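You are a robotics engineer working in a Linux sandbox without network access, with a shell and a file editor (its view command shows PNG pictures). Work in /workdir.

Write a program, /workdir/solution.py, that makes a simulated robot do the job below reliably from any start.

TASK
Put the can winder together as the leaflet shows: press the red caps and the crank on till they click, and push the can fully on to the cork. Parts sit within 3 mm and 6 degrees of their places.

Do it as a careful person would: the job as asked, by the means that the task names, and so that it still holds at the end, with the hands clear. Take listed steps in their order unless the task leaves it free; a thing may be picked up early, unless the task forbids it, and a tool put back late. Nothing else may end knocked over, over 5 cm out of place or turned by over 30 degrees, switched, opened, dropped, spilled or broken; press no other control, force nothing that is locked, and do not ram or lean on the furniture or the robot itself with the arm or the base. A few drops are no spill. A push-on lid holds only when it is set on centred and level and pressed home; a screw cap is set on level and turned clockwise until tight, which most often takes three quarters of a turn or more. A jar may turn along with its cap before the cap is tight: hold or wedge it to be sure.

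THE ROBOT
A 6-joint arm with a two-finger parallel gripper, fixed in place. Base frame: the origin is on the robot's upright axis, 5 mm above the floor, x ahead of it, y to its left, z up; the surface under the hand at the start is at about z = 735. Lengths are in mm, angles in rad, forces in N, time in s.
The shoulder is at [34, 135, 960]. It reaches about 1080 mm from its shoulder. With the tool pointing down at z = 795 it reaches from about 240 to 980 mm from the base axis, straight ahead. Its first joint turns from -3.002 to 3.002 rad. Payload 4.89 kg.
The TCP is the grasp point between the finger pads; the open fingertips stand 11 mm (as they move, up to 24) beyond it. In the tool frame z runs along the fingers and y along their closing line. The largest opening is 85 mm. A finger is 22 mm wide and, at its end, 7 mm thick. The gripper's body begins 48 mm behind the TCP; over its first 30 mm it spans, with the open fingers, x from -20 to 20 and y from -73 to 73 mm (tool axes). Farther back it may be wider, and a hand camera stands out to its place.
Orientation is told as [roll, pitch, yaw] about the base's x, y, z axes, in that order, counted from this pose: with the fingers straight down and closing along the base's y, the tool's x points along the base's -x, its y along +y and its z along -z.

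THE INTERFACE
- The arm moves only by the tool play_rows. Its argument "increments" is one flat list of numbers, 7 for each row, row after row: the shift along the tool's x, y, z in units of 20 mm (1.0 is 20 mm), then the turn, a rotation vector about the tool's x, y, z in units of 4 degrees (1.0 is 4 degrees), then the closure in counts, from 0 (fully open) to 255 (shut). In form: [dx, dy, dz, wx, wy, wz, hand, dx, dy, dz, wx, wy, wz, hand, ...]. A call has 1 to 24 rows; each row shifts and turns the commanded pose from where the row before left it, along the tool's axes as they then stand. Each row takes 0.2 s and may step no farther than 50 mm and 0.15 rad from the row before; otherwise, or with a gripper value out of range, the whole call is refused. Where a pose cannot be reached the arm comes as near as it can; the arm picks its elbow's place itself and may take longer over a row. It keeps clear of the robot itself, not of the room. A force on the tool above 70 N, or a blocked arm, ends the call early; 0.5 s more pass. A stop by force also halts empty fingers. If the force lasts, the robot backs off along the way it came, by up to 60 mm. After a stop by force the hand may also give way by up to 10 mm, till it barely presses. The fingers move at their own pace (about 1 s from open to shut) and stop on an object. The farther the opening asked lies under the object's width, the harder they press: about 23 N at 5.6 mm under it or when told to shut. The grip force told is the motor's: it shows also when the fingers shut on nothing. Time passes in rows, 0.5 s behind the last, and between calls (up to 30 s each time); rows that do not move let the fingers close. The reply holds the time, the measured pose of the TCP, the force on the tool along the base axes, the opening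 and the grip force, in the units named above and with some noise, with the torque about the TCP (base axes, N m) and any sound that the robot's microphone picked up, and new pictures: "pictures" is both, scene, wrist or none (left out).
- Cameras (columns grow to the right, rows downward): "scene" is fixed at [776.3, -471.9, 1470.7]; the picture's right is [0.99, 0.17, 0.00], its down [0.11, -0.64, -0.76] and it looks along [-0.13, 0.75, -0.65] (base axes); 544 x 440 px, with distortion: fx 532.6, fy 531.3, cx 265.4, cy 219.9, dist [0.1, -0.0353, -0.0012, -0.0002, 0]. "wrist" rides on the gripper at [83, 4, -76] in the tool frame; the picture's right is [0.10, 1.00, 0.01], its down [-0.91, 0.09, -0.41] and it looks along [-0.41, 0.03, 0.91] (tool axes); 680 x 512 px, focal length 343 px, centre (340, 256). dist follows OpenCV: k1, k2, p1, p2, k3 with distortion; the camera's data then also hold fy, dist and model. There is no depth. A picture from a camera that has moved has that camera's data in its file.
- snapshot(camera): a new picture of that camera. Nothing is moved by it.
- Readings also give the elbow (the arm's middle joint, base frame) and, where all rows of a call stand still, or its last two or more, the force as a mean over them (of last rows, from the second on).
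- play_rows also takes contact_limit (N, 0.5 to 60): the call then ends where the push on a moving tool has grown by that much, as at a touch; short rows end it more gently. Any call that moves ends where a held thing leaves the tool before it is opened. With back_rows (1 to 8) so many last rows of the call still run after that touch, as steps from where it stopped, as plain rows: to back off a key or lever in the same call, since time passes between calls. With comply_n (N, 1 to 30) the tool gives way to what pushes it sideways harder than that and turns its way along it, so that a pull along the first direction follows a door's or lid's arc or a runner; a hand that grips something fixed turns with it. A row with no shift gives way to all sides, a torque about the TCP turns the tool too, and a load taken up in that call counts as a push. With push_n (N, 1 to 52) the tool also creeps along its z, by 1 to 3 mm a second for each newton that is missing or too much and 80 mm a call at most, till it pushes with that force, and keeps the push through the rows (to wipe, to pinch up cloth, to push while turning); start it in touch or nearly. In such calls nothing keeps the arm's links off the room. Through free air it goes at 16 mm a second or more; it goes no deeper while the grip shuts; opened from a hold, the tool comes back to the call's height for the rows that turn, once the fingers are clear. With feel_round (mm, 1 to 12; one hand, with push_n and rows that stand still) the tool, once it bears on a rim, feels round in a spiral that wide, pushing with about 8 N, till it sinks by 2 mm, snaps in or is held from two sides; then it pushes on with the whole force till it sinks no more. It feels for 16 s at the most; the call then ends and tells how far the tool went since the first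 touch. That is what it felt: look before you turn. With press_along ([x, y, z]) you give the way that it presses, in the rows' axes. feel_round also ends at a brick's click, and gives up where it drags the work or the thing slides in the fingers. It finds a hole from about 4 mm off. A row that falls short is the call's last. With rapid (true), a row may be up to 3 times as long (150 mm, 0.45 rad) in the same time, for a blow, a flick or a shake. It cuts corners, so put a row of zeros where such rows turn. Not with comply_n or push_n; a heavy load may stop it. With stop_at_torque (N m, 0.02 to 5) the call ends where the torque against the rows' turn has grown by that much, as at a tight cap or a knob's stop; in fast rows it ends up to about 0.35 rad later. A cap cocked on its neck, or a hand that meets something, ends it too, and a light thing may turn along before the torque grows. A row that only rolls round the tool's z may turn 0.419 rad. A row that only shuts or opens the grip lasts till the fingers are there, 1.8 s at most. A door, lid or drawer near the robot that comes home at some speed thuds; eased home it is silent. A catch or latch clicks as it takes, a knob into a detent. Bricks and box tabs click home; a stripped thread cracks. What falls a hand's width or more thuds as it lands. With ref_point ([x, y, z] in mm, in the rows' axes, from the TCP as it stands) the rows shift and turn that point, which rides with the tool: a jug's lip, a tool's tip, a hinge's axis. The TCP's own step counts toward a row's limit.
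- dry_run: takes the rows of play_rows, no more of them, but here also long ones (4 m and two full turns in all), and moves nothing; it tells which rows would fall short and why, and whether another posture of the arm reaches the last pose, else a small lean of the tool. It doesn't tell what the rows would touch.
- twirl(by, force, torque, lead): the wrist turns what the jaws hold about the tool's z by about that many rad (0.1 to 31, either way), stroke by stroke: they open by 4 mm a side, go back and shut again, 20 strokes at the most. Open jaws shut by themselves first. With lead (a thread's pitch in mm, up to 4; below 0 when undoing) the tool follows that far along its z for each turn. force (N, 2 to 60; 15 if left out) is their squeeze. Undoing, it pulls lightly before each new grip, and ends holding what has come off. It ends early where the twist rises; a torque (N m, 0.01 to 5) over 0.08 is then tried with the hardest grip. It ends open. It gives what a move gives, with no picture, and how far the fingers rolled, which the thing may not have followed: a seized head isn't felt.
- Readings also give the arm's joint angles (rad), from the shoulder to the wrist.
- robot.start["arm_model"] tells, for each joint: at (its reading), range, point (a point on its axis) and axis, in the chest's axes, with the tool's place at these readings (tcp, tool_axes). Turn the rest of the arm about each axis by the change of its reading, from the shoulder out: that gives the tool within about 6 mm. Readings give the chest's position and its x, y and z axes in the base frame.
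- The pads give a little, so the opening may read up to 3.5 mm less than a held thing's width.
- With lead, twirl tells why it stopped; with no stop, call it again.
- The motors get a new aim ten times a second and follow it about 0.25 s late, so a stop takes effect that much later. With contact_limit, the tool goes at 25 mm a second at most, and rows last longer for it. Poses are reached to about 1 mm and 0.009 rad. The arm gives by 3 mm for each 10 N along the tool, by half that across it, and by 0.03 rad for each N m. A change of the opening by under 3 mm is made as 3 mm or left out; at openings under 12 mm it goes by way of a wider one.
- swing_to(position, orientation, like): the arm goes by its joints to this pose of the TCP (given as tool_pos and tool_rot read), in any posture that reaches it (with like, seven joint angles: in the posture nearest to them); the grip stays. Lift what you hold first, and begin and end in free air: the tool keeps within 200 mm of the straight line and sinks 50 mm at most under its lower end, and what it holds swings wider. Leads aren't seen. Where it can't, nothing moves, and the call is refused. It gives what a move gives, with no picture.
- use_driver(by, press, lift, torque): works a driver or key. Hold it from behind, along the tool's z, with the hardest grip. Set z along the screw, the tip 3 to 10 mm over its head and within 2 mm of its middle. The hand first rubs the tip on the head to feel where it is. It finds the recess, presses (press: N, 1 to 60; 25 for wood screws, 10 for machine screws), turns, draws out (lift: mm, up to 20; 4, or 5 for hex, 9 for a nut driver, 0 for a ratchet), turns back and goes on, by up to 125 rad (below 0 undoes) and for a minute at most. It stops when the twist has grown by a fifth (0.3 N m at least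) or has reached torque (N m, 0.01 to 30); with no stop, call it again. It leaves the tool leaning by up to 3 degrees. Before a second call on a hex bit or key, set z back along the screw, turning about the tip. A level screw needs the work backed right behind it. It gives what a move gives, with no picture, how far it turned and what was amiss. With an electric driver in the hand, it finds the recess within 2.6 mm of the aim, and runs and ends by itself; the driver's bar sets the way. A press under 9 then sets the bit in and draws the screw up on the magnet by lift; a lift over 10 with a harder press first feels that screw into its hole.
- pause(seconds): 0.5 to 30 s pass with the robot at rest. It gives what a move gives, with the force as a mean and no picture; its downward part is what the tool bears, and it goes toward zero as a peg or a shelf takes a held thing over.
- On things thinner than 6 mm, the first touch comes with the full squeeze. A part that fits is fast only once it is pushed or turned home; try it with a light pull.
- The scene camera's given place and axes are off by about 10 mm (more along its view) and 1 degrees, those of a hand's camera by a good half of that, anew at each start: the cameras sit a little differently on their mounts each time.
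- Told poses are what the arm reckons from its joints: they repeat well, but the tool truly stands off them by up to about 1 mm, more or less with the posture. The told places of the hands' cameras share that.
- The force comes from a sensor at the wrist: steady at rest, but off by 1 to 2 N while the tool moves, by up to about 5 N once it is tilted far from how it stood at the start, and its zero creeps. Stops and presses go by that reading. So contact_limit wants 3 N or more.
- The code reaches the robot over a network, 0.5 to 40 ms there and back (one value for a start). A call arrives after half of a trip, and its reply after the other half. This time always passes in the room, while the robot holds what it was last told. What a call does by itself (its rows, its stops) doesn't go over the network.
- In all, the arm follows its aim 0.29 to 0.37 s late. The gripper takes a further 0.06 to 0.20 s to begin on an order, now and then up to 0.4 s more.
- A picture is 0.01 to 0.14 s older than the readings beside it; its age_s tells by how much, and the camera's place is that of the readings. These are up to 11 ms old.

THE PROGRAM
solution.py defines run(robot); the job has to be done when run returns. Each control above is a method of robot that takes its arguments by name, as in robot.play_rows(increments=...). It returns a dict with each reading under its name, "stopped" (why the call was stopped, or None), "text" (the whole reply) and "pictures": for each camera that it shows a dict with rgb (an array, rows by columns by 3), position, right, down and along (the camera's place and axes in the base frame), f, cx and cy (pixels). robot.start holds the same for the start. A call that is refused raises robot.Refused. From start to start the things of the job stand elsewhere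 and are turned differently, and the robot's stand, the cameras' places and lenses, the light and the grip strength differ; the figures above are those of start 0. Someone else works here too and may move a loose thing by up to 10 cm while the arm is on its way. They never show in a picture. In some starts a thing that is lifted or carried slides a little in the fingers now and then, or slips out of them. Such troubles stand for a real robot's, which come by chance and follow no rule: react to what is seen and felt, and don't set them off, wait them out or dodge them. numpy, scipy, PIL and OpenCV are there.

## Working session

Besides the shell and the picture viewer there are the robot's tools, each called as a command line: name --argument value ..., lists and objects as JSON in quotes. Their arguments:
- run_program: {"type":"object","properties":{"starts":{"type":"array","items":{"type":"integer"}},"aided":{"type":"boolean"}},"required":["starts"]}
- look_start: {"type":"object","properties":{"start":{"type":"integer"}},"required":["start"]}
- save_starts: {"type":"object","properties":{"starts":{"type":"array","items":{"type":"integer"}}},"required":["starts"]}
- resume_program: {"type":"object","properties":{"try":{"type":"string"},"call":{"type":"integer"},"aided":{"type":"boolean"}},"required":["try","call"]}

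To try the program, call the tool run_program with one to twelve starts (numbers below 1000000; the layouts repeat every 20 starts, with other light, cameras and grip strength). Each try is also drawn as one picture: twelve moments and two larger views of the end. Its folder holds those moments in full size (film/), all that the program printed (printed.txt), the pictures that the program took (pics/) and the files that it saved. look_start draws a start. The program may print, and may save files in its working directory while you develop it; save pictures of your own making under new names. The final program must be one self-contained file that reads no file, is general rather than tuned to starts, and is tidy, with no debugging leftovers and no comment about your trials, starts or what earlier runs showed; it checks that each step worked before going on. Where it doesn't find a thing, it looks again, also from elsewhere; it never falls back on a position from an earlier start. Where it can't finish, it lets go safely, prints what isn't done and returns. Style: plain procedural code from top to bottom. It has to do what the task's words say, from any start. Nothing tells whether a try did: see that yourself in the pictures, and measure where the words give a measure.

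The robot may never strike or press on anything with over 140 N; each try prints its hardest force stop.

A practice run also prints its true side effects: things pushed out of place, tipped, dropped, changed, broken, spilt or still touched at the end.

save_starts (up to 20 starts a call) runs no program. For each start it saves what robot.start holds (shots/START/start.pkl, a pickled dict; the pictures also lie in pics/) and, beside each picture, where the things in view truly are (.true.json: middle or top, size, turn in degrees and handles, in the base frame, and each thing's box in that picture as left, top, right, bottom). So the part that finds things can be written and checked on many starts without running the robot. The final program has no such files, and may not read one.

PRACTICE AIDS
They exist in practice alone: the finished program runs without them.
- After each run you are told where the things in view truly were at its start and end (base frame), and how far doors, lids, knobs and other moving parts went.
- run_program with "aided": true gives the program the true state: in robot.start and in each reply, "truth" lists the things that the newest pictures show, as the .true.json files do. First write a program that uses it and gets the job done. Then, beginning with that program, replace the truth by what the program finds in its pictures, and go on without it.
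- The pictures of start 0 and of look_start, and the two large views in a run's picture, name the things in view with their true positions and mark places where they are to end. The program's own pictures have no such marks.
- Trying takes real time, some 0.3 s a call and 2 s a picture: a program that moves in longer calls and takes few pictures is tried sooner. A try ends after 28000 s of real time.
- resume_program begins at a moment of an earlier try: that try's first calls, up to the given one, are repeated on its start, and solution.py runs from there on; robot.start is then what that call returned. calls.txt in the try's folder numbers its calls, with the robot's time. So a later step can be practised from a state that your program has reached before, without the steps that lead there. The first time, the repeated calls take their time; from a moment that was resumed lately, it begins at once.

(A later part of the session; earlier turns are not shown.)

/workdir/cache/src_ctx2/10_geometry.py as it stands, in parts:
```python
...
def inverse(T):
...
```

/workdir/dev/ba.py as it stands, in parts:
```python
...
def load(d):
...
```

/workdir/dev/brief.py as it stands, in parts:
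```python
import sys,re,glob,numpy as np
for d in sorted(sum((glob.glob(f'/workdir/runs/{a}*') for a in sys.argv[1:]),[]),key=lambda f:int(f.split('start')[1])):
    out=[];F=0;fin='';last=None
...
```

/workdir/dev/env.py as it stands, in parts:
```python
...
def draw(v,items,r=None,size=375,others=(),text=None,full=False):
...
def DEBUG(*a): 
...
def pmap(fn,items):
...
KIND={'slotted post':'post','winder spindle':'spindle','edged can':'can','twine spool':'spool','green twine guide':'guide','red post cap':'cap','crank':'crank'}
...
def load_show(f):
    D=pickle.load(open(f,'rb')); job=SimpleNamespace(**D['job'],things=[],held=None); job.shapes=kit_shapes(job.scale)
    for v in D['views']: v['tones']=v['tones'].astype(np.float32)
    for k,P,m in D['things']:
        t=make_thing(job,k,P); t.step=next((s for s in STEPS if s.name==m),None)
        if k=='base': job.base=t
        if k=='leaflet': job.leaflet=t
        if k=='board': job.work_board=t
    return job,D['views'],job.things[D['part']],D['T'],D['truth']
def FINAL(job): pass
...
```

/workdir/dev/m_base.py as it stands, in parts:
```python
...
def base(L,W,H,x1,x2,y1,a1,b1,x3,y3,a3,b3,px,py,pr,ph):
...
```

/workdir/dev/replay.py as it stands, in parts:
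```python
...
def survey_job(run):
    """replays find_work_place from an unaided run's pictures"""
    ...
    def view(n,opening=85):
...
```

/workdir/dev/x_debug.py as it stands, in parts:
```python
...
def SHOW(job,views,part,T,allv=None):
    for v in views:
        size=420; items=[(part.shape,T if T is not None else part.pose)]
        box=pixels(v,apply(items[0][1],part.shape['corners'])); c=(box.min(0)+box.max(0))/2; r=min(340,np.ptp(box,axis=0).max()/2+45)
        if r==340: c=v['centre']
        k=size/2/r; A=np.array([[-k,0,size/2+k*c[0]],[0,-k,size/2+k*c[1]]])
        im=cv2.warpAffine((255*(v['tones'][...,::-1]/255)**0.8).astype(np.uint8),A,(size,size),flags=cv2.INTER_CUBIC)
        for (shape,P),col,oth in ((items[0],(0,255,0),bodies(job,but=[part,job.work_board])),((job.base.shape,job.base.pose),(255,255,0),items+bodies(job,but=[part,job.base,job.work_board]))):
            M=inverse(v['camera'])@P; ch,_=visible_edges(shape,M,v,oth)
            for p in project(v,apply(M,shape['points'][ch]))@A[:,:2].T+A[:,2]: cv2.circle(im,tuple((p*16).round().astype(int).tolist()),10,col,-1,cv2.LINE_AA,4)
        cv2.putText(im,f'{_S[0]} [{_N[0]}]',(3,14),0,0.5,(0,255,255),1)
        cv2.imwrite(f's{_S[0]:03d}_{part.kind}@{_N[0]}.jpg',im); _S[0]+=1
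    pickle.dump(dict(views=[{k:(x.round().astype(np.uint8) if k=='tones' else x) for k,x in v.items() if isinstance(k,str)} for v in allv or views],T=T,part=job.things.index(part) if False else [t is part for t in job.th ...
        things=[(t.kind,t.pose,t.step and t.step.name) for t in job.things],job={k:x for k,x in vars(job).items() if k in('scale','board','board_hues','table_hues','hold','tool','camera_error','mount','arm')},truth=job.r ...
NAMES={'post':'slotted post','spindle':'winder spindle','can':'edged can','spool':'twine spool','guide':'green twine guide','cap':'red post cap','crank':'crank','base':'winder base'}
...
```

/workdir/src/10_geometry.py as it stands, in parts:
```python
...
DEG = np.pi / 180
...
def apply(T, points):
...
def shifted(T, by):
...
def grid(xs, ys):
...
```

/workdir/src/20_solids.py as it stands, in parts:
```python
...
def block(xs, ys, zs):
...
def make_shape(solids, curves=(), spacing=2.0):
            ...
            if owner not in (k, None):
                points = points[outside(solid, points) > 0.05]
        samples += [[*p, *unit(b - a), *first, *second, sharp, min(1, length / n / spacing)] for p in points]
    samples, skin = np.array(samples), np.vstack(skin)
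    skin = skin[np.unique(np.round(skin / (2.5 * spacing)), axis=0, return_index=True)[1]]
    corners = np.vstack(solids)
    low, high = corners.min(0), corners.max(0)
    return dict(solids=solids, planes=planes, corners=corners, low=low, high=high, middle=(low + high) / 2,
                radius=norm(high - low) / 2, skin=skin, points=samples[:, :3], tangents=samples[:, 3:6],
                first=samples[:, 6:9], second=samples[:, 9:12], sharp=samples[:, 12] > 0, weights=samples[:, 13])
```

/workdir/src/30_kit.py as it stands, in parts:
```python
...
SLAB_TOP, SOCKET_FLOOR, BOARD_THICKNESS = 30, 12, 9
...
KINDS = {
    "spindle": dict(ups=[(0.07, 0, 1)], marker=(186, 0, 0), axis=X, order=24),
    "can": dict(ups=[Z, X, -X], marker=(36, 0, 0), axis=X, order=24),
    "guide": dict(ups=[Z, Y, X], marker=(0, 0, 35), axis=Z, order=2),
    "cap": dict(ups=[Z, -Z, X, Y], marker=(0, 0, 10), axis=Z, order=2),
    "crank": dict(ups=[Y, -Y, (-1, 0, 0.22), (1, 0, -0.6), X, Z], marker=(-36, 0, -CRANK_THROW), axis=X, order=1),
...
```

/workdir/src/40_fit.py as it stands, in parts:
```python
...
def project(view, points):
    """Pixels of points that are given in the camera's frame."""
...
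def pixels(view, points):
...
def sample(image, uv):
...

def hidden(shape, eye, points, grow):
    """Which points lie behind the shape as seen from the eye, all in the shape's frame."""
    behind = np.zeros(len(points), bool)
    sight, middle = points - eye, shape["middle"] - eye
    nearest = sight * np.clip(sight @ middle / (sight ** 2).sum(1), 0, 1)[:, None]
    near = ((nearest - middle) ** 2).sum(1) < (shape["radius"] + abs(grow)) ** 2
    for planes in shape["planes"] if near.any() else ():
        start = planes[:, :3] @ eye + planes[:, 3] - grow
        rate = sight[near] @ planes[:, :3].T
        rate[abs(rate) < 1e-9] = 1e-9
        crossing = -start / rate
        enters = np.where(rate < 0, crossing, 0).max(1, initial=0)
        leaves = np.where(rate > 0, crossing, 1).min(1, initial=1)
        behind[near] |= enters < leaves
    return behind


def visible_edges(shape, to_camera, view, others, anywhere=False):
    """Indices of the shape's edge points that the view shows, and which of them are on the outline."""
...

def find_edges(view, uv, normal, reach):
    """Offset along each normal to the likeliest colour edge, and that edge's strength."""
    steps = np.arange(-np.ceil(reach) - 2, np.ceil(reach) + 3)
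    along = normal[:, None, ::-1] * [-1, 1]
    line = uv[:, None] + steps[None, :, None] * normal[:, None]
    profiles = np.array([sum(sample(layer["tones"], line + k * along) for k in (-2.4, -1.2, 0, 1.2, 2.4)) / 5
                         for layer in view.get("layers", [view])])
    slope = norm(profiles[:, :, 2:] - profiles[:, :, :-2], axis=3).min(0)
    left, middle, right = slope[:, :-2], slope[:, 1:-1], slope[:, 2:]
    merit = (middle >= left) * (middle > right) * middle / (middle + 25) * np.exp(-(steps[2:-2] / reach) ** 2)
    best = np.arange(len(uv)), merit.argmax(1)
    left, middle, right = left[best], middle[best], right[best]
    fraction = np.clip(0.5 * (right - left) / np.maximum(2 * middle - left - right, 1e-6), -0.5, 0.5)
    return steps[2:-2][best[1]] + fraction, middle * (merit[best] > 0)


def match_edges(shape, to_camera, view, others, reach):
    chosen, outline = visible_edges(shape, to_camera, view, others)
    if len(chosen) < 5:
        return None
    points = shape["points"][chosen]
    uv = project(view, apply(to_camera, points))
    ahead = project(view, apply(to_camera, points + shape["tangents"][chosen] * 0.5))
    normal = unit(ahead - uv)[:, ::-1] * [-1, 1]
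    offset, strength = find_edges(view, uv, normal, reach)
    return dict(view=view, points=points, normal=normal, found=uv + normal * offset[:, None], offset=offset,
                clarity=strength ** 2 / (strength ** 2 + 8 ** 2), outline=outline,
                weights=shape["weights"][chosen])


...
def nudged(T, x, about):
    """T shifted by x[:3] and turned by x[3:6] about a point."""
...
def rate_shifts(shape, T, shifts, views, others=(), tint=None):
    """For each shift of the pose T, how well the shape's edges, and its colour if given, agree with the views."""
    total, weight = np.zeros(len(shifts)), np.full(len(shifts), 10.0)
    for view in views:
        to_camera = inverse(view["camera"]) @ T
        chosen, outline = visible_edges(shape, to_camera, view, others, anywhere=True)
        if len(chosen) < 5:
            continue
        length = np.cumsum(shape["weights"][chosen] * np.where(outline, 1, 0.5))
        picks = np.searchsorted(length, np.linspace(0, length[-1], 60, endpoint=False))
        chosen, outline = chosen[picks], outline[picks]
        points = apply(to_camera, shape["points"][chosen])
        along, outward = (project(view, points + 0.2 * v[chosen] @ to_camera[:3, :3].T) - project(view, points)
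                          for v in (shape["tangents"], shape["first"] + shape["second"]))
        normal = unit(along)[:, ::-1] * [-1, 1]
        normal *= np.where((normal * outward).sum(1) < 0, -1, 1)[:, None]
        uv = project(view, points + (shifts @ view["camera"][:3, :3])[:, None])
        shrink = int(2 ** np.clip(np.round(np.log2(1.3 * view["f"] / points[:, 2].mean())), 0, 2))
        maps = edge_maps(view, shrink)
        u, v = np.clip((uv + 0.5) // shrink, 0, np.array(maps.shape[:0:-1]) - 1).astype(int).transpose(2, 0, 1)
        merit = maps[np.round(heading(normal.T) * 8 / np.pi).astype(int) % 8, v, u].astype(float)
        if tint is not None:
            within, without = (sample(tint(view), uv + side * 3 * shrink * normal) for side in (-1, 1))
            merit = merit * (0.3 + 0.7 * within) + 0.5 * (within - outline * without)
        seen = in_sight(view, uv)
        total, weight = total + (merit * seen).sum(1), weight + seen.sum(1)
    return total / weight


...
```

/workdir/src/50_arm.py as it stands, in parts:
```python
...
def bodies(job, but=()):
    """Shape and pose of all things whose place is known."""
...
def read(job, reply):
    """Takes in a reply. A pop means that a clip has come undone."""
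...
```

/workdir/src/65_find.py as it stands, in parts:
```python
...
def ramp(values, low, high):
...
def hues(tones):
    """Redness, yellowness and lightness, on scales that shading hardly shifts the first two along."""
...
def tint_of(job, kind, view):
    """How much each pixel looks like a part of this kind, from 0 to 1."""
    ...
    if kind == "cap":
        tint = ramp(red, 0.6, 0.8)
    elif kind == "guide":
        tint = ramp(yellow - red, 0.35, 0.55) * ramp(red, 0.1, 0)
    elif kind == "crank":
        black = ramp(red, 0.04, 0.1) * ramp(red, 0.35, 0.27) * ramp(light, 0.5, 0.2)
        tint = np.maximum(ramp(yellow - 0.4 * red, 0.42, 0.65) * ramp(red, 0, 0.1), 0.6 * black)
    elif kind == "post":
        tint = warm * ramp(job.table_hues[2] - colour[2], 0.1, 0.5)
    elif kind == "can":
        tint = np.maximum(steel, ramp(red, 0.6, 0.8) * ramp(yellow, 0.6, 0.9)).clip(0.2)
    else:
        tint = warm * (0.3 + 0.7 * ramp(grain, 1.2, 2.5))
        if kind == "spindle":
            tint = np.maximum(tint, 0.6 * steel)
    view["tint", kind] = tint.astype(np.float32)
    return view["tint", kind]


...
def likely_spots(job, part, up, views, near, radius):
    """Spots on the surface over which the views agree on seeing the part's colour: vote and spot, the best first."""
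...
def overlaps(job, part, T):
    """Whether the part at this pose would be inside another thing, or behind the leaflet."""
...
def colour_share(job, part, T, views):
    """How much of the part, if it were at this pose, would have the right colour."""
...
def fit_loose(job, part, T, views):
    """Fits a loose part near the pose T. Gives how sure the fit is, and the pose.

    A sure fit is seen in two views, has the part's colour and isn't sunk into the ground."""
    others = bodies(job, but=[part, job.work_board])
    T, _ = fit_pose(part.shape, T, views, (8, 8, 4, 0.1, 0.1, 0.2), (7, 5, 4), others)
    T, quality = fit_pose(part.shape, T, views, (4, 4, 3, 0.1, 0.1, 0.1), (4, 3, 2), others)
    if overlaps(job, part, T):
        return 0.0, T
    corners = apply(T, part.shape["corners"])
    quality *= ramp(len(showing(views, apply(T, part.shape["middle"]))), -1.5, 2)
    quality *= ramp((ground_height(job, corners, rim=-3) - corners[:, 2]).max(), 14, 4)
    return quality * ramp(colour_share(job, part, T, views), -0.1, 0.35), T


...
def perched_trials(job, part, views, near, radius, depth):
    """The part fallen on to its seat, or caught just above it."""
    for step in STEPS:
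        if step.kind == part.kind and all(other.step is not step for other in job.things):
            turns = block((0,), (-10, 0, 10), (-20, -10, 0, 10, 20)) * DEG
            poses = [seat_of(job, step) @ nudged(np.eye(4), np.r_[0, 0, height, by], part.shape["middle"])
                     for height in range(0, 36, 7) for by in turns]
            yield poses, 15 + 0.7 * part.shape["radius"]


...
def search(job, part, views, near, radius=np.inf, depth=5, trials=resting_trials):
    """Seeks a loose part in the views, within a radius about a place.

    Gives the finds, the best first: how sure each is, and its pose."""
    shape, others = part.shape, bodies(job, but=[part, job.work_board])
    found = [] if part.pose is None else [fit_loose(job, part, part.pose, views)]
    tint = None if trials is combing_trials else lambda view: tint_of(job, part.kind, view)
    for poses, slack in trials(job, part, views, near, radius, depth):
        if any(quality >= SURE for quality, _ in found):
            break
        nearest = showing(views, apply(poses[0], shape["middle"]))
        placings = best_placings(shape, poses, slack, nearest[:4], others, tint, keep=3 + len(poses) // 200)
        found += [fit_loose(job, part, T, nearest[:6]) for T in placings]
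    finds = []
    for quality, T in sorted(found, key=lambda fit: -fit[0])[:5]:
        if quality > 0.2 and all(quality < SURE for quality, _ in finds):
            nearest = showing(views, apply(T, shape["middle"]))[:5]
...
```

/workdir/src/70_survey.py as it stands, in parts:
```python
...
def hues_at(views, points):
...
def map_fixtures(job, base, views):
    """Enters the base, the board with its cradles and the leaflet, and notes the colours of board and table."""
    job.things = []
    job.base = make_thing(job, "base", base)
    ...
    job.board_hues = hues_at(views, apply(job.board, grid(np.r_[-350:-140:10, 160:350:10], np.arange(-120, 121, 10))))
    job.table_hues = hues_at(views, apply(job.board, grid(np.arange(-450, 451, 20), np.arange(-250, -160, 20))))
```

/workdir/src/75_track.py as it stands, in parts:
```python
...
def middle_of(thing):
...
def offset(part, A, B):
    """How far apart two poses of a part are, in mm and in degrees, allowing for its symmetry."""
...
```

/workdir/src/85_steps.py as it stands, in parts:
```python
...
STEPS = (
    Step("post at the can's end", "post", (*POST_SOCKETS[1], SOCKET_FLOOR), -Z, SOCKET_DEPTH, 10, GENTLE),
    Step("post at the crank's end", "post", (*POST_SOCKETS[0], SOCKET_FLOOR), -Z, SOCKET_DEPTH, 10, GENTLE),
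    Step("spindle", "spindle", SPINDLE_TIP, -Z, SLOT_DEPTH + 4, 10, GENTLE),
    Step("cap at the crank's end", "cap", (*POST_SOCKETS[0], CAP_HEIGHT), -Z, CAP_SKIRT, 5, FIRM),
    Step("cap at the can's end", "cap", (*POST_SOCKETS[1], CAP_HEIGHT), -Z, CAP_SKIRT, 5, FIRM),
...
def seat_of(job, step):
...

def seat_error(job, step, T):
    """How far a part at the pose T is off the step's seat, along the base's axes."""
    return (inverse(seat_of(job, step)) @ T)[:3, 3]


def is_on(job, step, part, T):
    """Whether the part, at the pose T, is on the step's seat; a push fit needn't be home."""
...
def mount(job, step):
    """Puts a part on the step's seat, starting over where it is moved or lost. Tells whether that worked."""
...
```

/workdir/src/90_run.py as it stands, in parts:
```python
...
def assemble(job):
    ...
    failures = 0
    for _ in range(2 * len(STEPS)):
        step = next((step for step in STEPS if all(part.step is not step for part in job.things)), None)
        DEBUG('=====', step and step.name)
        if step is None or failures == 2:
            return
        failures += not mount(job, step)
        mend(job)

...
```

```bash
cd /workdir && python3 - <<'E'
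import cv2,numpy as np,glob
fs=[]
for r,p in (('032_start2023','cap@134'),('032_start2023','cap@139'),('032_start2023','cap@148'),('032_start2031','post@120'),('032_start2031','post@125')):
    fs+=sorted(glob.glob(f'runs/{r}/s*_{p}.jpg'))[:3]
ims=[cv2.resize(cv2.imread(f),(310,310)) for f in fs]
cv2.imwrite('view/a.png',np.hstack([np.vstack(ims[i:i+3]) for i in range(0,15,3)]))
E
awk -F'[][]' '$2>=126 && $2<=153' runs/032_start2023/log.txt | cut -c1-140;awk -F'[][]' '$2>=117 && $2<=135' runs/032_start2031/log.txt | cut -c1-140
```

```text
[126] DROP cap [-93.75 -39.22 133.8 ]
[128] NOT HOME cap at the crank's end
[130] LOST cap None
[131] around
[134] search cap 7 [0.09 0.09 0.08 0.   0.  ] []
[134] search cap 49 [0.38 0.33 0.32 0.27 0.27] [0.38 0.52 0.42 0.4  0.28]
[134] search cap 25 [0.4  0.39 0.28 0.27 0.27] [0.48 0.39 0.28 0.51 0.46]
[136] search cap 25 [0.46 0.45 0.45 0.43 0.35] [0.46 0.5  0.5  0.51 0.56]
[136] locate cap 2 0.56 [81.3 42. ]
[139] search cap 37 [0.59 0.36 0.36 0.35 0.34] [0.59 0.51 0.36 0.35 0.52]
[139] locate cap 3 0.59 [103.7 104.8]
[143] search cap 16 [0.22 0.22 0.19 0.17 0.17] [0.22 0.22]
[143] locate cap 4 0.22 [154.2  91.1]
[143] search cap 106 [0.25 0.25 0.15 0.12 0.12] [0.35 0.28]
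[145] search cap 25 [0.35 0.32 0.32 0.31 0.3 ] [0.54 0.37 0.37 0.49 0.48]
[145] locate cap 2 0.54 [50.6 86.3]
[148] search cap 7 [0.7  0.64 0.51 0.46 0.29] [0.7]
[148] locate cap 3 0.7 [93.4 90. ]
[152] search cap 40 [0.34 0.32 0.32 0.22 0.21] [0.37 0.37 0.35 0.27 0.35]
[152] locate cap 4 0.37 [74.7 92. ]
[152] WIDE
[117] around
[120] search post 4 [0.34 0.32 0.22 0.  ] [0.39 0.38 0.39]
[120] search post 97 [0.46 0.46 0.45 0.45 0.44] [0.48 0.61 0.6  0.47 0.59]
[122] search post 58 [0.51 0.49 0.48 0.44 0.41] [0.51 0.54 0.59 0.59 0.41]
[122] locate post 2 0.59 [23.4 24.7]
[125] search post 61 [0.46 0.46 0.42 0.41 0.41] [0.49 0.51 0.61 0.46 0.54]
[125] locate post 3 0.61 [135.  178.6]
[129] search post 61 [0.55 0.53 0.53 0.42 0.41] [0.59 0.57 0.57 0.51 0.43]
[129] locate post 4 0.59 [101.5  83.2]
[131] search post 55 [0.51 0.5  0.5  0.47 0.43] [0.51 0.52 0.5  0.5  0.48]
[131] locate post 2 0.52 [84.7 68.2]
[134] search post 52 [0.48 0.47 0.47 0.44 0.44] [0.52 0.54 0.51 0.5  0.52]
[134] locate post 3 0.54 [17.2 19. ]
```

View /workdir/view/a.png

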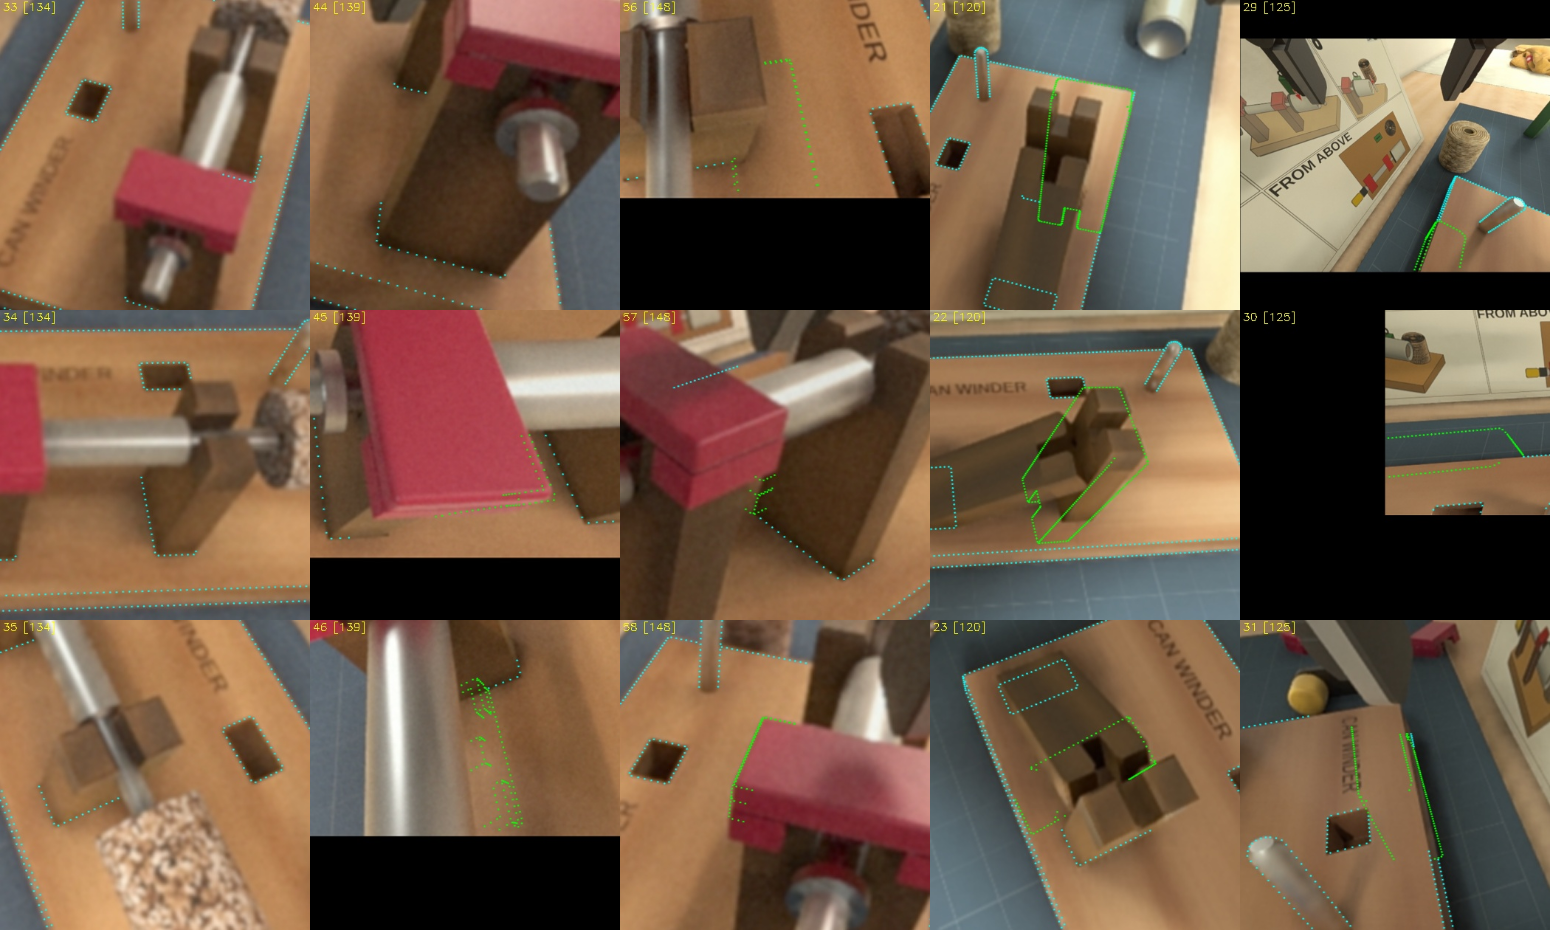

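```bash
cd /workdir && cat > dev/t_hue.py <<'E'
exec(open('/workdir/dev/env.py').read())
def base_hues(job,views): return hues_at(views,apply(job.base.pose,grid(np.arange(-100,101,10),np.arange(-70,71,10))+Z*SLAB_TOP*job.scale))
def one(r):
    fs=sorted(glob.glob(r+'/d*_post@*.pkl'))
    for f in fs:
        job,views,part,T,_=load_show(f)
        if len(views)==3 and part.step:
            b=base_hues(job,views); P=apply(part.pose,part.shape['middle']+0.7*(part.shape['skin']-part.shape['middle']))
            L=np.concatenate([hues(sample(v['tones'],pixels(v,P)[None]))[2,0] for v in views])
            return r[14:],job.table_hues[2].round(2),b[2].round(2),np.percentile(L,(10,50,90))
if __name__=='__main__':
    job,views,part,T,_=load_show(sorted(glob.glob('/workdir/runs/032_start2023/d*cap@134.pkl'))[0])
    print([overlaps(job,part,shifted(seat_of(job,STEPS[3]),Z*h)) for h in range(10)])
    for x in pmap(one,sorted(glob.glob('/workdir/runs/02[39]*')+glob.glob('/workdir/runs/03[12]*'))):
        if x: print(*x)
E
python3 dev/t_hue.py
```

```text
[True, True, False, False, False, False, False, False, False, False]
031_start2000 5.43 4.82 [3.68 4.06 4.35]
031_start2002 5.26 4.83 [3.77 4.22 4.45]
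031_start2004 5.35 4.98 [3.8  4.23 4.6 ]
031_start2005 5.18 4.92 [3.98 4.31 4.57]
031_start2008 5.33 5.0 [3.87 4.16 4.46]
031_start2015 5.24 4.8 [3.75 4.07 4.23]
032_start2021 5.22 4.65 [3.47 3.89 4.13]
032_start2023 5.24 4.74 [3.81 4.19 4.37]
032_start2026 5.36 4.94 [3.81 3.96 4.2 ]
032_start2029 5.11 4.74 [3.45 3.9  4.21]
032_start2031 5.33 4.56 [3.71 4.19 4.38]
032_start2035 5.35 4.88 [3.84 4.18 4.44]
```

```bash
cd /workdir && cp -r src /tmp/src_before_novel && python3 - <<'E'
import sys; sys.path.insert(0,'dev'); from ed import *
sub('''    for step in STEPS:
        if step.kind == part.kind and all(other.step is not step for other in job.things):
            turns = block((0,), (-10, 0, 10), (-20, -10, 0, 10, 20)) * DEG
            poses = [seat_of(job, step) @ nudged(np.eye(4), np.r_[0, 0, height, by], part.shape["middle"])
                     for height in range(0, 36, 7) for by in turns]
            yield poses, 15 + 0.7 * part.shape["radius"]
''','''    changes = [nudged(np.eye(4), np.r_[0, 0, height, by], part.shape["middle"])
               for height in range(0, 36, 7) for by in block((0,), (-10, 0, 10), range(-20, 21, 10)) * DEG]
    for step in open_steps(job, part.kind):
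        yield [seat_of(job, step) @ change for change in changes], 15 + 0.7 * part.shape["radius"]
''')
sub('''def seat_error(job, step, T):
''','''def open_steps(job, kind=None):
    return [step for step in STEPS if kind in (None, step.kind) and all(part.step is not step for part in job.things)]


def seat_error(job, step, T):
''')
sub('''        step = next((step for step in STEPS if all(part.step is not step for part in job.things)), None)
        DEBUG('=====', step and step.name)
        if step is None or failures == 2:
            return
        failures += not mount(job, step)
''','''        steps = open_steps(job)
        DEBUG('=====', steps[0].name if steps else None)
        if not steps or failures == 2:
            return
        failures += not mount(job, steps[0])
''')
sub('''    if overlaps(job, part, T):
        return 0.0, T
''','''    if overlaps(job, part, T) and not any(is_on(job, step, part, T) for step in open_steps(job, part.kind)):
        return 0.0, T
''')
E
cat > dev/t_around.py <<'E'
exec(open('/workdir/dev/env.py').read())
import re
NAMES={v:k for k,v in KIND.items()}
def one(f):
    job,views,part,T,truth=load_show(f)
    if len(views)<3 or part.step or not hasattr(job,'leaflet') or not truth: return None
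    for v in views: v.setdefault('novel',np.ones(v['frame'].shape,np.float32))
    truth=truth['things'] if isinstance(truth,dict) else truth
    C=[np.array(t['centre']) for t in truth if t['name']==NAMES[part.kind]]
    C=[c for c in C if not any(o is not part and o.kind==part.kind and o.pose is not None and norm(middle_of(o)-c)<10 for o in job.things)]
    if not C: return None
    t=time.time(); out=[]; last=middle_of(part)
    for trials in (perched_trials,resting_trials,leaning_trials,combing_trials):
        finds=[x for x in search(job,part,views,last,300,8,trials) if x[1] is not None]
        good=[min(norm(apply(T,part.shape['middle'])-c) for c in C)<14 for q,T in finds]
        g=max([q for (q,_),k in zip(finds,good) if k],default=0); b=max([q for (q,_),k in zip(finds,good) if not k],default=0)
        out.append((round(float(g),2),round(float(b),2)))
        if g>0.56: break
    return f[14:],out,round(time.time()-t)
fs=[]
for r in sorted(glob.glob('/workdir/runs/02[4-8]*')+glob.glob('/workdir/runs/03*')):
    if not os.path.exists(r+'/log.txt'): continue
    n={}
    for m in re.finditer(r'LOST (\w+).*\n\[(\d+)\] around\n\[(\d+)\] search (\w+)',open(r+'/log.txt').read()):
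        n[m[4]]=n.get(m[4],0)+1
        if n[m[4]]<=2: fs+=sorted(glob.glob(f'{r}/d*_{m[4]}@{m[3]}.pkl'))[:1]
if len(sys.argv)>2: fs=[f for f in fs if re.search(sys.argv[2],f)]
R=[r for r in pmap(one,fs) if r]
pickle.dump(R,open(f'/workdir/cache/around_{sys.argv[1]}.pkl','wb'))
print(len(R),sum(r[-1] for r in R),'found',sum(r[1][-1][0]>0.56 for r in R),'mean q',np.mean([max(g for g,b in r[1]) for r in R]))
for r in R:
    if len(r[1])>2 or max(b for g,b in r[1])>0.5 or len(sys.argv)>2: print(*r)
E
timeout 570 python3 dev/t_around.py old
```

```text
(no output)
```

```bash
cd /workdir && (nohup python3 dev/t_around.py old > /tmp/around_old.txt 2>&1 &) ; sleep 20; cp -r src /tmp/src_old2; python3 - <<'E'
import sys; sys.path.insert(0,'dev'); from ed import *
sub('''    offset, strength = find_edges(view, uv, normal, reach)
    return dict(view=view, points=points, normal=normal, found=uv + normal * offset[:, None], offset=offset,
                clarity=strength ** 2 / (strength ** 2 + 8 ** 2), outline=outline,
                weights=shape["weights"][chosen])
''','''    offset, strength = find_edges(view, uv, normal, reach)
    found = uv + normal * offset[:, None]
    return dict(view=view, points=points, normal=normal, found=found, clarity=strength ** 2 / (strength ** 2 + 8 ** 2),
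                outline=outline, weights=shape["weights"][chosen] * novelty(view, found[None])[0])
''')
sub('''def hidden(shape, eye, points, grow):
''','''def novelty(view, uv):
    """How much an edge at these pixels counts: little where it is marked as that of another thing."""
    return sample(view["novelty"], uv) if "novelty" in view else np.ones(uv.shape[:2])


def hidden(shape, eye, points, grow):
''')
sub('''def find_edges(view, uv, normal, reach):
''','''def with_known_edges(view, known):
    """The view with the edges of the known bodies marked."""
    marks = np.ones(view["clear"].shape, np.float32)
    for body in known:
        shape, to_camera = body[0], inverse(view["camera"]) @ body[1]
        chosen, _ = visible_edges(shape, to_camera, view, [other for other in known if other is not body])
        ends = shape["points"][chosen, None] + shape["tangents"][chosen, None] * [[-0.5], [0.5]] * shape["spacing"]
        cv2.polylines(marks, list(project(view, apply(to_camera, ends)).round().astype(np.int32)), False, 0.1, 3)
    return dict(view, novelty=marks)


def find_edges(view, uv, normal, reach):
''')
sub('''radius=norm(high - low) / 2, skin=skin, points=samples[:, :3], tangents=samples[:, 3:6],
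                first=samples[:, 6:9], second=samples[:, 9:12], sharp=samples[:, 12] > 0, weights=samples[:, 13])''',
'''radius=norm(high - low) / 2, skin=skin, spacing=spacing, points=samples[:, :3],
                tangents=samples[:, 3:6], first=samples[:, 6:9], second=samples[:, 9:12], sharp=samples[:, 12] > 0,
                weights=samples[:, 13])''')
sub('''% 8, v, u].astype(float)
''','''% 8, v, u] * novelty(view, uv)
''')
sub('''    found = [] if part.pose is None else [fit_loose(job, part, part.pose, views)]
''','''    views = [with_known_edges(view, bodies(job, but=[part])) for view in views]
    found = [] if part.pose is None else [fit_loose(job, part, part.pose, views)]
''')
E
grep -n '"offset"' src/*.py; timeout 550 python3 dev/t_around.py x '032_start2023.*cap|032_start2031'
```

```text
2 315 found 1 mean q 0.37
032_start2023/d035_cap@134.pkl [(0.74, 0.0)] 6
032_start2031/d023_post@120.pkl [(0.0, 0.23), (0.0, 0.52), (0.0, 0.67), (0.0, 0.41)] 309
```

```bash
cd /workdir && cat > dev/t_lean.py <<'E'
exec(open('/workdir/dev/env.py').read())
job,views,part,T,truth=load_show('/workdir/runs/032_start2031/d023_post@120.pkl')
V=[with_known_edges(v,bodies(job,but=[part])) for v in views]
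fits=[fit_loose(job,part,seat_of(job,STEPS[1])@nudged(np.eye(4),np.r_[34,-1,-8,0,a*DEG,0],part.shape['middle']),V) for a in range(30,80,5)]
print([round(q,2) for q,_ in fits]); q,T=max(fits,key=lambda f:f[0]); print((inverse(job.base.pose)@T).round(2), apply(inverse(job.base.pose)@T,part.shape['corners'])[:,2].min(),colour_share(job,part,T,V))
for up in KINDS['post']['ups']: print(up,[(round(float(v),2),apply(inverse(job.base.pose),s).round()) for v,s in likely_spots(job,part,up,V,middle_of(part),300)[:5]])
q2,T2=search(job,part,views,middle_of(part),300,8,leaning_trials)[0]; print(q2,colour_share(job,part,T2,V),apply(inverse(job.base.pose)@T2,part.shape['middle']))
ims=[draw(v,[(part.shape,P)],size=400,others=bodies(job,but=[part,job.work_board]),r=110) for P in (T,T2) for v in V]
ims+=[cv2.resize((np.dstack([tint_of(job,'post',v),v['novelty']*tint_of(job,'post',v),1-v['novelty']])[::-1,::-1][100:400,190:490]*255).astype(np.uint8),(400,400)) for v in V]
cv2.imwrite('view/a.png',np.vstack([np.hstack(ims[i:i+3]) for i in (0,3,6)]))
E
python3 dev/t_lean.py; cat /tmp/around_old.txt
```

```text
[np.float64(0.38), np.float64(0.74), np.float64(0.74), np.float64(0.74), np.float64(0.74), np.float64(0.74), np.float64(0.74), np.float64(0.74), np.float64(0.74), np.float64(0.74)]
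[[   0.55   -0.      0.83 -102.82]
 [   0.      1.      0.    -39.31]
 [  -0.83    0.      0.55   28.04]
 [   0.      0.      0.      1.  ]] 21.43092812945645 0.99741036
[0. 0. 1.] [(0.43, array([-220.,  110.,   -0.])), (0.41, array([122., 104.,  -0.])), (0.39, array([-244.,  194.,   -9.])), (0.36, array([-112.,  104.,   -0.])), (0.31, array([-82., -70.,  29.]))]
[1. 0. 0.] [(0.49, array([152., 128.,  -9.])), (0.48, array([-154.,  128.,   -9.])), (0.47, array([-232.,  134.,   -9.])), (0.42, array([-10., 134.,  -9.])), (0.42, array([ 44., 134.,  -9.]))]
[0. 1. 0.] [(0.5, array([146., 122.,  -0.])), (0.47, array([-148.,  122.,   -0.])), (0.46, array([-220.,  128.,   -9.])), (0.43, array([ 32., 122.,  -0.])), (0.43, array([-16., 122.,  -0.]))]
[-0. -0. -1.] [(0.41, array([-220.,  110.,   -0.])), (0.39, array([116.,  98.,  -0.])), (0.38, array([-238.,  176.,   -9.])), (0.31, array([-94.,  98.,  -0.])), (0.31, array([-124.,   98.,   -0.]))]
0.6652381547916799 0.7608421 [101.42 131.76  14.72]
```

View /workdir/view/a.png

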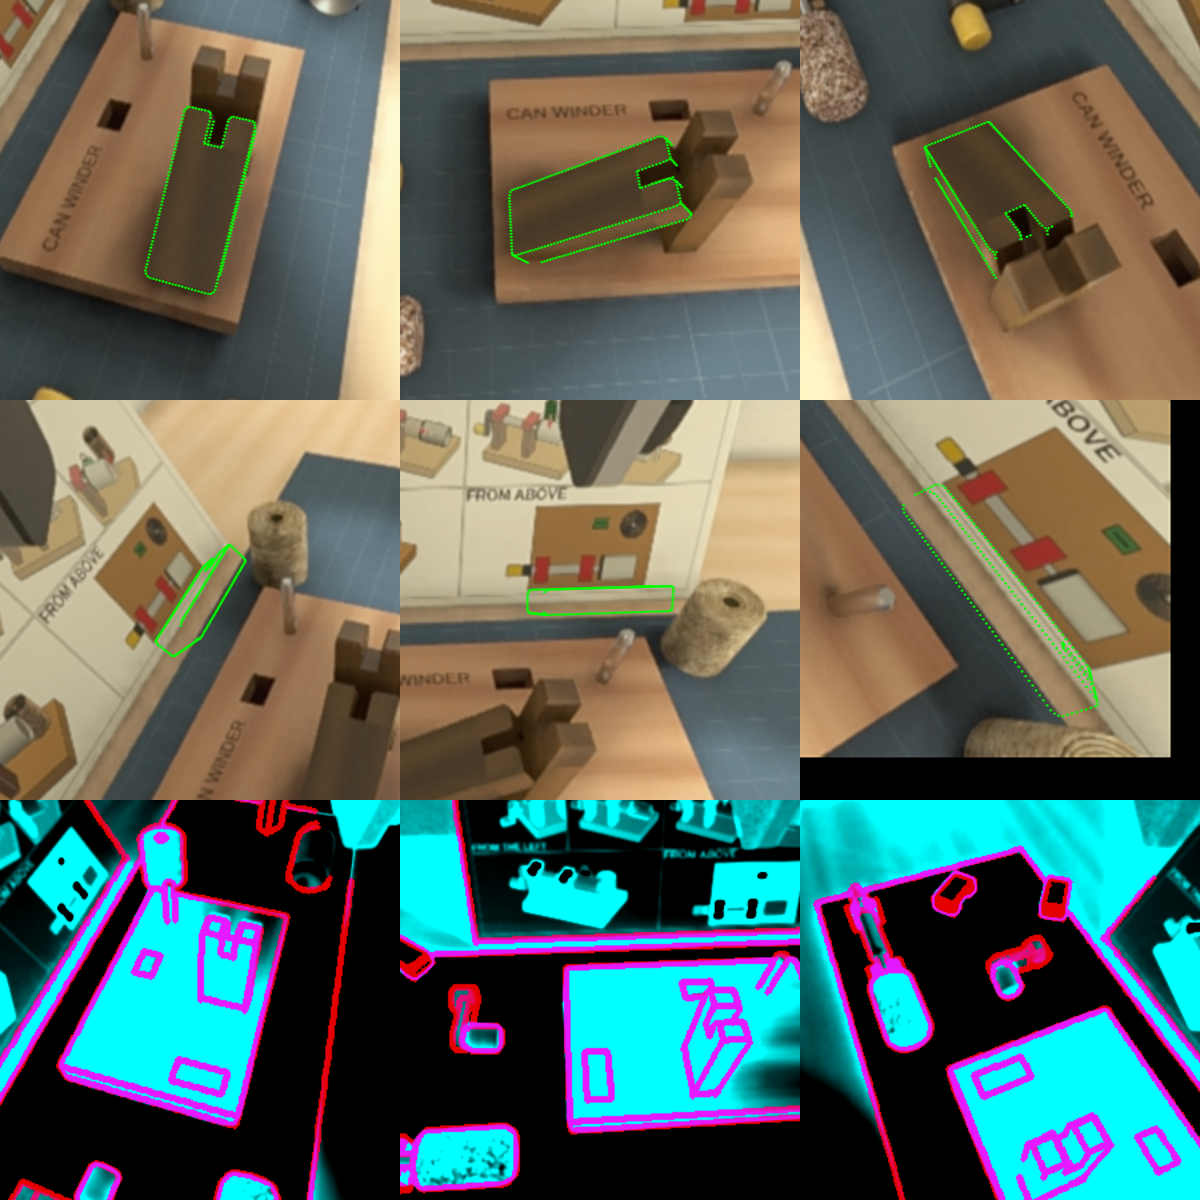

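```bash
cd /workdir && python3 - <<'E'
import sys; sys.path.insert(0,'dev'); from ed import *
sub('''        tint = warm * ramp(job.table_hues[2] - colour[2], 0.1, 0.5)
''','''        tint = warm * ramp(job.table_hues[2] - colour[2], 0.1, 0.5)
        tint *= 0.2 + 0.8 * ramp(job.base_hues[2] - colour[2], 0.05, 0.35)
''')
sub('''    job.table_hues = hues_at(''','''    job.base_hues = hues_at(views, apply(base, grid(np.arange(-100, 101, 10), np.arange(-70, 71, 10)) + Z * SLAB_TOP))
    job.table_hues = hues_at(''')
sub('''"""Enters the base, the board with its cradles and the leaflet, and notes the colours of board and table."""''',
'''"""Enters the base, the board with its cradles and the leaflet, and notes the colours of board, base and table."""''')
E
sed -i "s/'board_hues','table_hues'/'board_hues','base_hues','table_hues'/" dev/x_debug.py
cat dev/replay.py; cat /tmp/around_old.txt; ps aux | grep t_around | head -3; free -m
```

```text
from env import *
from PIL import Image
def pic(run,n,cam='wrist'):
    d=json.load(open(f'/workdir/runs/{run}/pics/{n:03d}_{cam}.json')); d=d.get('camera',d) if isinstance(d.get('camera'),dict) else d
    d['rgb']=np.array(Image.open(f'/workdir/runs/{run}/pics/{n:03d}_{cam}.png').convert('RGB')); return d
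def numbers(run): return sorted(int(f.split('/')[-1][:3]) for f in glob.glob(f'/workdir/runs/{run}/pics/*_wrist.png'))
if __name__=='__main__':
    run=sys.argv[1]
    for n in numbers(run)[:45]:
        d=pic(run,n); print(n,np.round(d['position']),np.round(d['along'],2))
def survey_job(run):
    """replays find_work_place from an unaided run's pictures"""
    import env
    st=pickle.load(open('/workdir/shots/0/start.pkl','rb')); N=numbers(run); s=int(run.split('start')[1])
    if os.path.exists(f'/workdir/shots/{s}/start.pkl'): st=pickle.load(open(f'/workdir/shots/{s}/start.pkl','rb'))
    job=SimpleNamespace(robot=SimpleNamespace(start=dict(pictures=dict(scene=pic(run,0,'scene')))),arm=arm_sizes(st),scale=0.965,shapes=kit_shapes(0.965),camera_error=np.eye(4),closure=0,things=[],held=None,clicked=False)
    read(job,st); M=inverse(job.tool)@make_view(st['pictures']['wrist'])['told']
    def view(n,opening=85):
        v=make_view(pic(run,n)); v.update(tool=v['told']@inverse(M),opening=opening); job.tool=job.aim=v['tool']; return correct_view(job,v)
    job.view=view; it=iter(N)
    env.hand_view=lambda job: view(next(it)); env.look_at=lambda job,*a,**k: [env.hand_view(job)]
    env.find_work_place(job); return job
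               total        used        free      shared  buff/cache   available
Mem:            3983         621        2311          13        1316        3361
Swap:              0           0           0
```

```bash
cd /workdir; grep -n base_hues src/*.py dev/x_debug.py | cut -c1-120; python3 - <<'E'
s=open('dev/env.py').read()
old="    return job,D['views'],job.things[D['part']],D['T'],D['truth']"
new="    if not hasattr(job,'base_hues'): job.base_hues=pickle.load(open('/workdir/cache/hue_'+f.split('/')[-2]+'.pkl','rb'))\n"+old
if 'hue_' not in s: open('dev/env.py','w').write(s.replace(old,new))
E
cat > dev/t_survey.py <<'E'
from replay import *
import env,re
FULL=env.SURVEY
def one(run):
    n=10
    if os.path.exists(f'/workdir/runs/{run}/log.txt'):
        n=sum('pictures' in l for l in open(f'/workdir/runs/{run}/replies.txt').readlines()[:int(re.search(r'\[(\d+)\] calibrate',open(f'/workdir/runs/{run}/log.txt').read())[1])])
    elif run<'029': n=9
    L=[]; env.DEBUG=lambda *a:L.append(a); env.SURVEY=FULL[:n]
    job=survey_job(run); pickle.dump(job.base_hues,open(f'/workdir/cache/hue_{run}.pkl','wb'))
    print(run,' '.join(f"{a[1][:3]}{max(a[4],default=0):.2f}"+(f'({a[2]})' if a[2]>12 else '') for a in L if a[0]=='search').replace('0.','.'),[middle_of(t).round().astype(int).tolist() for t in job.things if t.kind=='post' and t.pose is not None],flush=True)
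if __name__=='__main__': pmap(one,[d.split('/')[-1] for a in sys.argv[1:] for d in sorted(glob.glob(f'/workdir/runs/{a}*'))])
E
cat /tmp/around_old.txt; ls -d runs/02[4-8]* runs/030*; timeout 560 python3 dev/t_survey.py 029 031 032
```

```text
src/65_find.py:39:        tint *= 0.2 + 0.8 * ramp(job.base_hues[2] - colour[2], 0.05, 0.35)
src/70_survey.py:121:    job.base_hues = hues_at(views, apply(base, grid(np.arange(-100, 101, 10), np.arange(-70, 71, 10
dev/x_debug.py:37:        things=[(t.kind,t.pose,t.step and t.step.name) for t in job.things],job={k:x for k,x in vars(j
62 1355 found 59 mean q 0.7199999999999999
031_start2000/d012_post@53.pkl [(0.0, 0.9), (0.78, 0.0)] 5
031_start2000/d194_guide@540.pkl [(0.0, 0.0), (0.0, 0.3), (0.8, 0.0)] 40
031_start2002/d070_cap@200.pkl [(0.0, 0.0), (0.0, 0.0), (0.0, 0.0), (0.0, 0.47)] 79
031_start2002/d129_guide@453.pkl [(0.0, 0.0), (0.0, 0.69), (0.77, 0.0)] 44
031_start2004/d025_spindle@94.pkl [(0.0, 0.3), (0.0, 0.42), (0.0, 0.44), (0.0, 0.42)] 318
031_start2005/d042_cap@107.pkl [(0.0, 0.0), (0.71, 0.56)] 11
031_start2008/d048_cap@182.pkl [(0.0, 0.0), (0.0, 0.0), (0.0, 0.5), (0.69, 0.0)] 42
031_start2015/d018_post@69.pkl [(0.0, 0.36), (0.0, 0.5), (0.0, 0.58), (0.72, 0.0)] 170
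032_start2031/d023_post@120.pkl [(0.0, 0.42), (0.0, 0.6), (0.0, 0.64), (0.0, 0.61)] 258
032_start2035/d006_post@32.pkl [(0.0, 0.51), (0.83, 0.0)] 15
032_start2035/d022_post@66.pkl [(0.0, 0.55), (0.81, 0.0)] 3
runs/024_start152
runs/024_start158
runs/024_start58
runs/024_start72
runs/027_start1018
runs/027_start1058
runs/027_start1278
runs/027_start1318
runs/027_start1398
runs/027_start158
runs/028_start161
runs/028_start162
runs/028_start163
runs/028_start164
runs/028_start165
runs/028_start166
runs/028_start167
runs/028_start168
runs/028_start169
runs/028_start170
runs/028_start171
runs/028_start173
029_start214 spi.82 can.70 gui.75 cap.67 cap.72 cra.66 spo.84 pos.79 pos.82 [[616, -51, 807], [724, 15, 808]]
029_start212 spi.76 can.71 gui.76 cap.65 cap.68(15) cra.64 spo.88 pos.65 pos.77 [[883, 331, 789], [953, 317, 790]]
029_start215 spi.75 can.72 gui.62 cap.72 cap.68 cra.73 spo.88 pos.76 pos.80 [[335, 455, 803], [519, 531, 803]]
029_start216 spi.84 can.78 gui.78 cap.68 cap.71 cra.75 spo.88 pos.67 pos.79 [[831, 7, 798], [1029, 113, 798]]
029_start217 spi.84 can.83 gui.81 cap.70 cap.77 cra.72 spo.82 pos.80 pos.79 [[860, 205, 807], [570, 260, 807]]
029_start218 spi.77 can.74 gui.75 cap.69 cap.69 cra.69 spo.87 pos.83 pos.87 [[370, -288, 740], [842, -427, 740]]
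029_start219 spi.84 can.75 gui.67 cap.71 cap.70 cra.68 spo.80 pos.78 pos.83 [[903, 115, 810], [810, 70, 811]]
029_start220 spi.78 can.75 gui.74 cap.74 cap.74 cra.69 spo.90 pos.79 pos.86 [[601, 251, 792], [974, 36, 784]]
029_start223 spi.74 can.68 gui.67 cap.63 cap.70 cra.70 spo.79 pos.71 pos.64 [[762, 132, 801], [1050, -39, 749]]
029_start231 spi.72 can.78 gui.76 cap.71 cap.74 cra.74 spo.87 pos.80 pos.85 [[830, 109, 809], [522, 143, 757]]
031_start2000 spi.76 can.72 gui.76 cap.70 cap.73 cra.72 spo.88 pos.87 pos.82 [[975, 37, 785], [601, 252, 793]]
031_start2002 spi.84 can.75 gui.78 cap.72 cap.67 cra.64 spo.86 pos.68 pos.82 [[461, 311, 806], [790, 217, 806]]
031_start2004 spi.84 can.77 gui.68 cap.74 cap.81 cra.72 spo.85 pos.80 pos.83 [[620, -374, 796], [508, -285, 796]]
031_start2005 spi.81 can.77 gui.79 cap.68 cap.76 cra.77 spo.87 pos.85 pos.88(18) [[805, -27, 796], [546, 125, 756]]
031_start2008 spi.81 can.74 gui.69 cap.86 cap.65 cra.67 spo.87 pos.79 pos.92 [[843, 60, 805], [654, -10, 754]]
031_start2015 spi.83 can.76 gui.69 cap.76 cap.72 cra.67 spo.86 pos.75 pos.79 [[335, 455, 803], [519, 531, 803]]
032_start2021 spi.82 can.78 gui.67 cap.70 cap.69 cra.67 spo.91 pos.79 pos.90 [[768, 150, 799], [618, 125, 750]]
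032_start2023 spi.80 can.70(26) gui.80 cap.63 cap.67 cra.70 spo.88 pos.73 pos.85 [[763, 131, 801], [1052, -38, 749]]
032_start2026 spi.73 can.75 gui.78 cap.69 cap.72 cra.76 spo.92 pos.85 pos.82 [[947, 306, 805], [934, 238, 806]]
032_start2029 spi.82 can.74 gui.78 cap.71 cap.78 cra.67 spo.87 pos.76 pos.74 [[823, 184, 788], [764, 73, 788]]
032_start2031 spi.84 can.76 gui.78 cap.70 cap.71 cra.69 spo.82 pos.87 pos.90 [[832, 109, 808], [525, 141, 756]]
032_start2035 spi.85 can.81 gui.70 cap.78 cap.70 cra.74 spo.85 pos.81 pos.84 [[335, 456, 802], [518, 532, 802]]ls: cannot access 'runs/030*': No such file or directory
```

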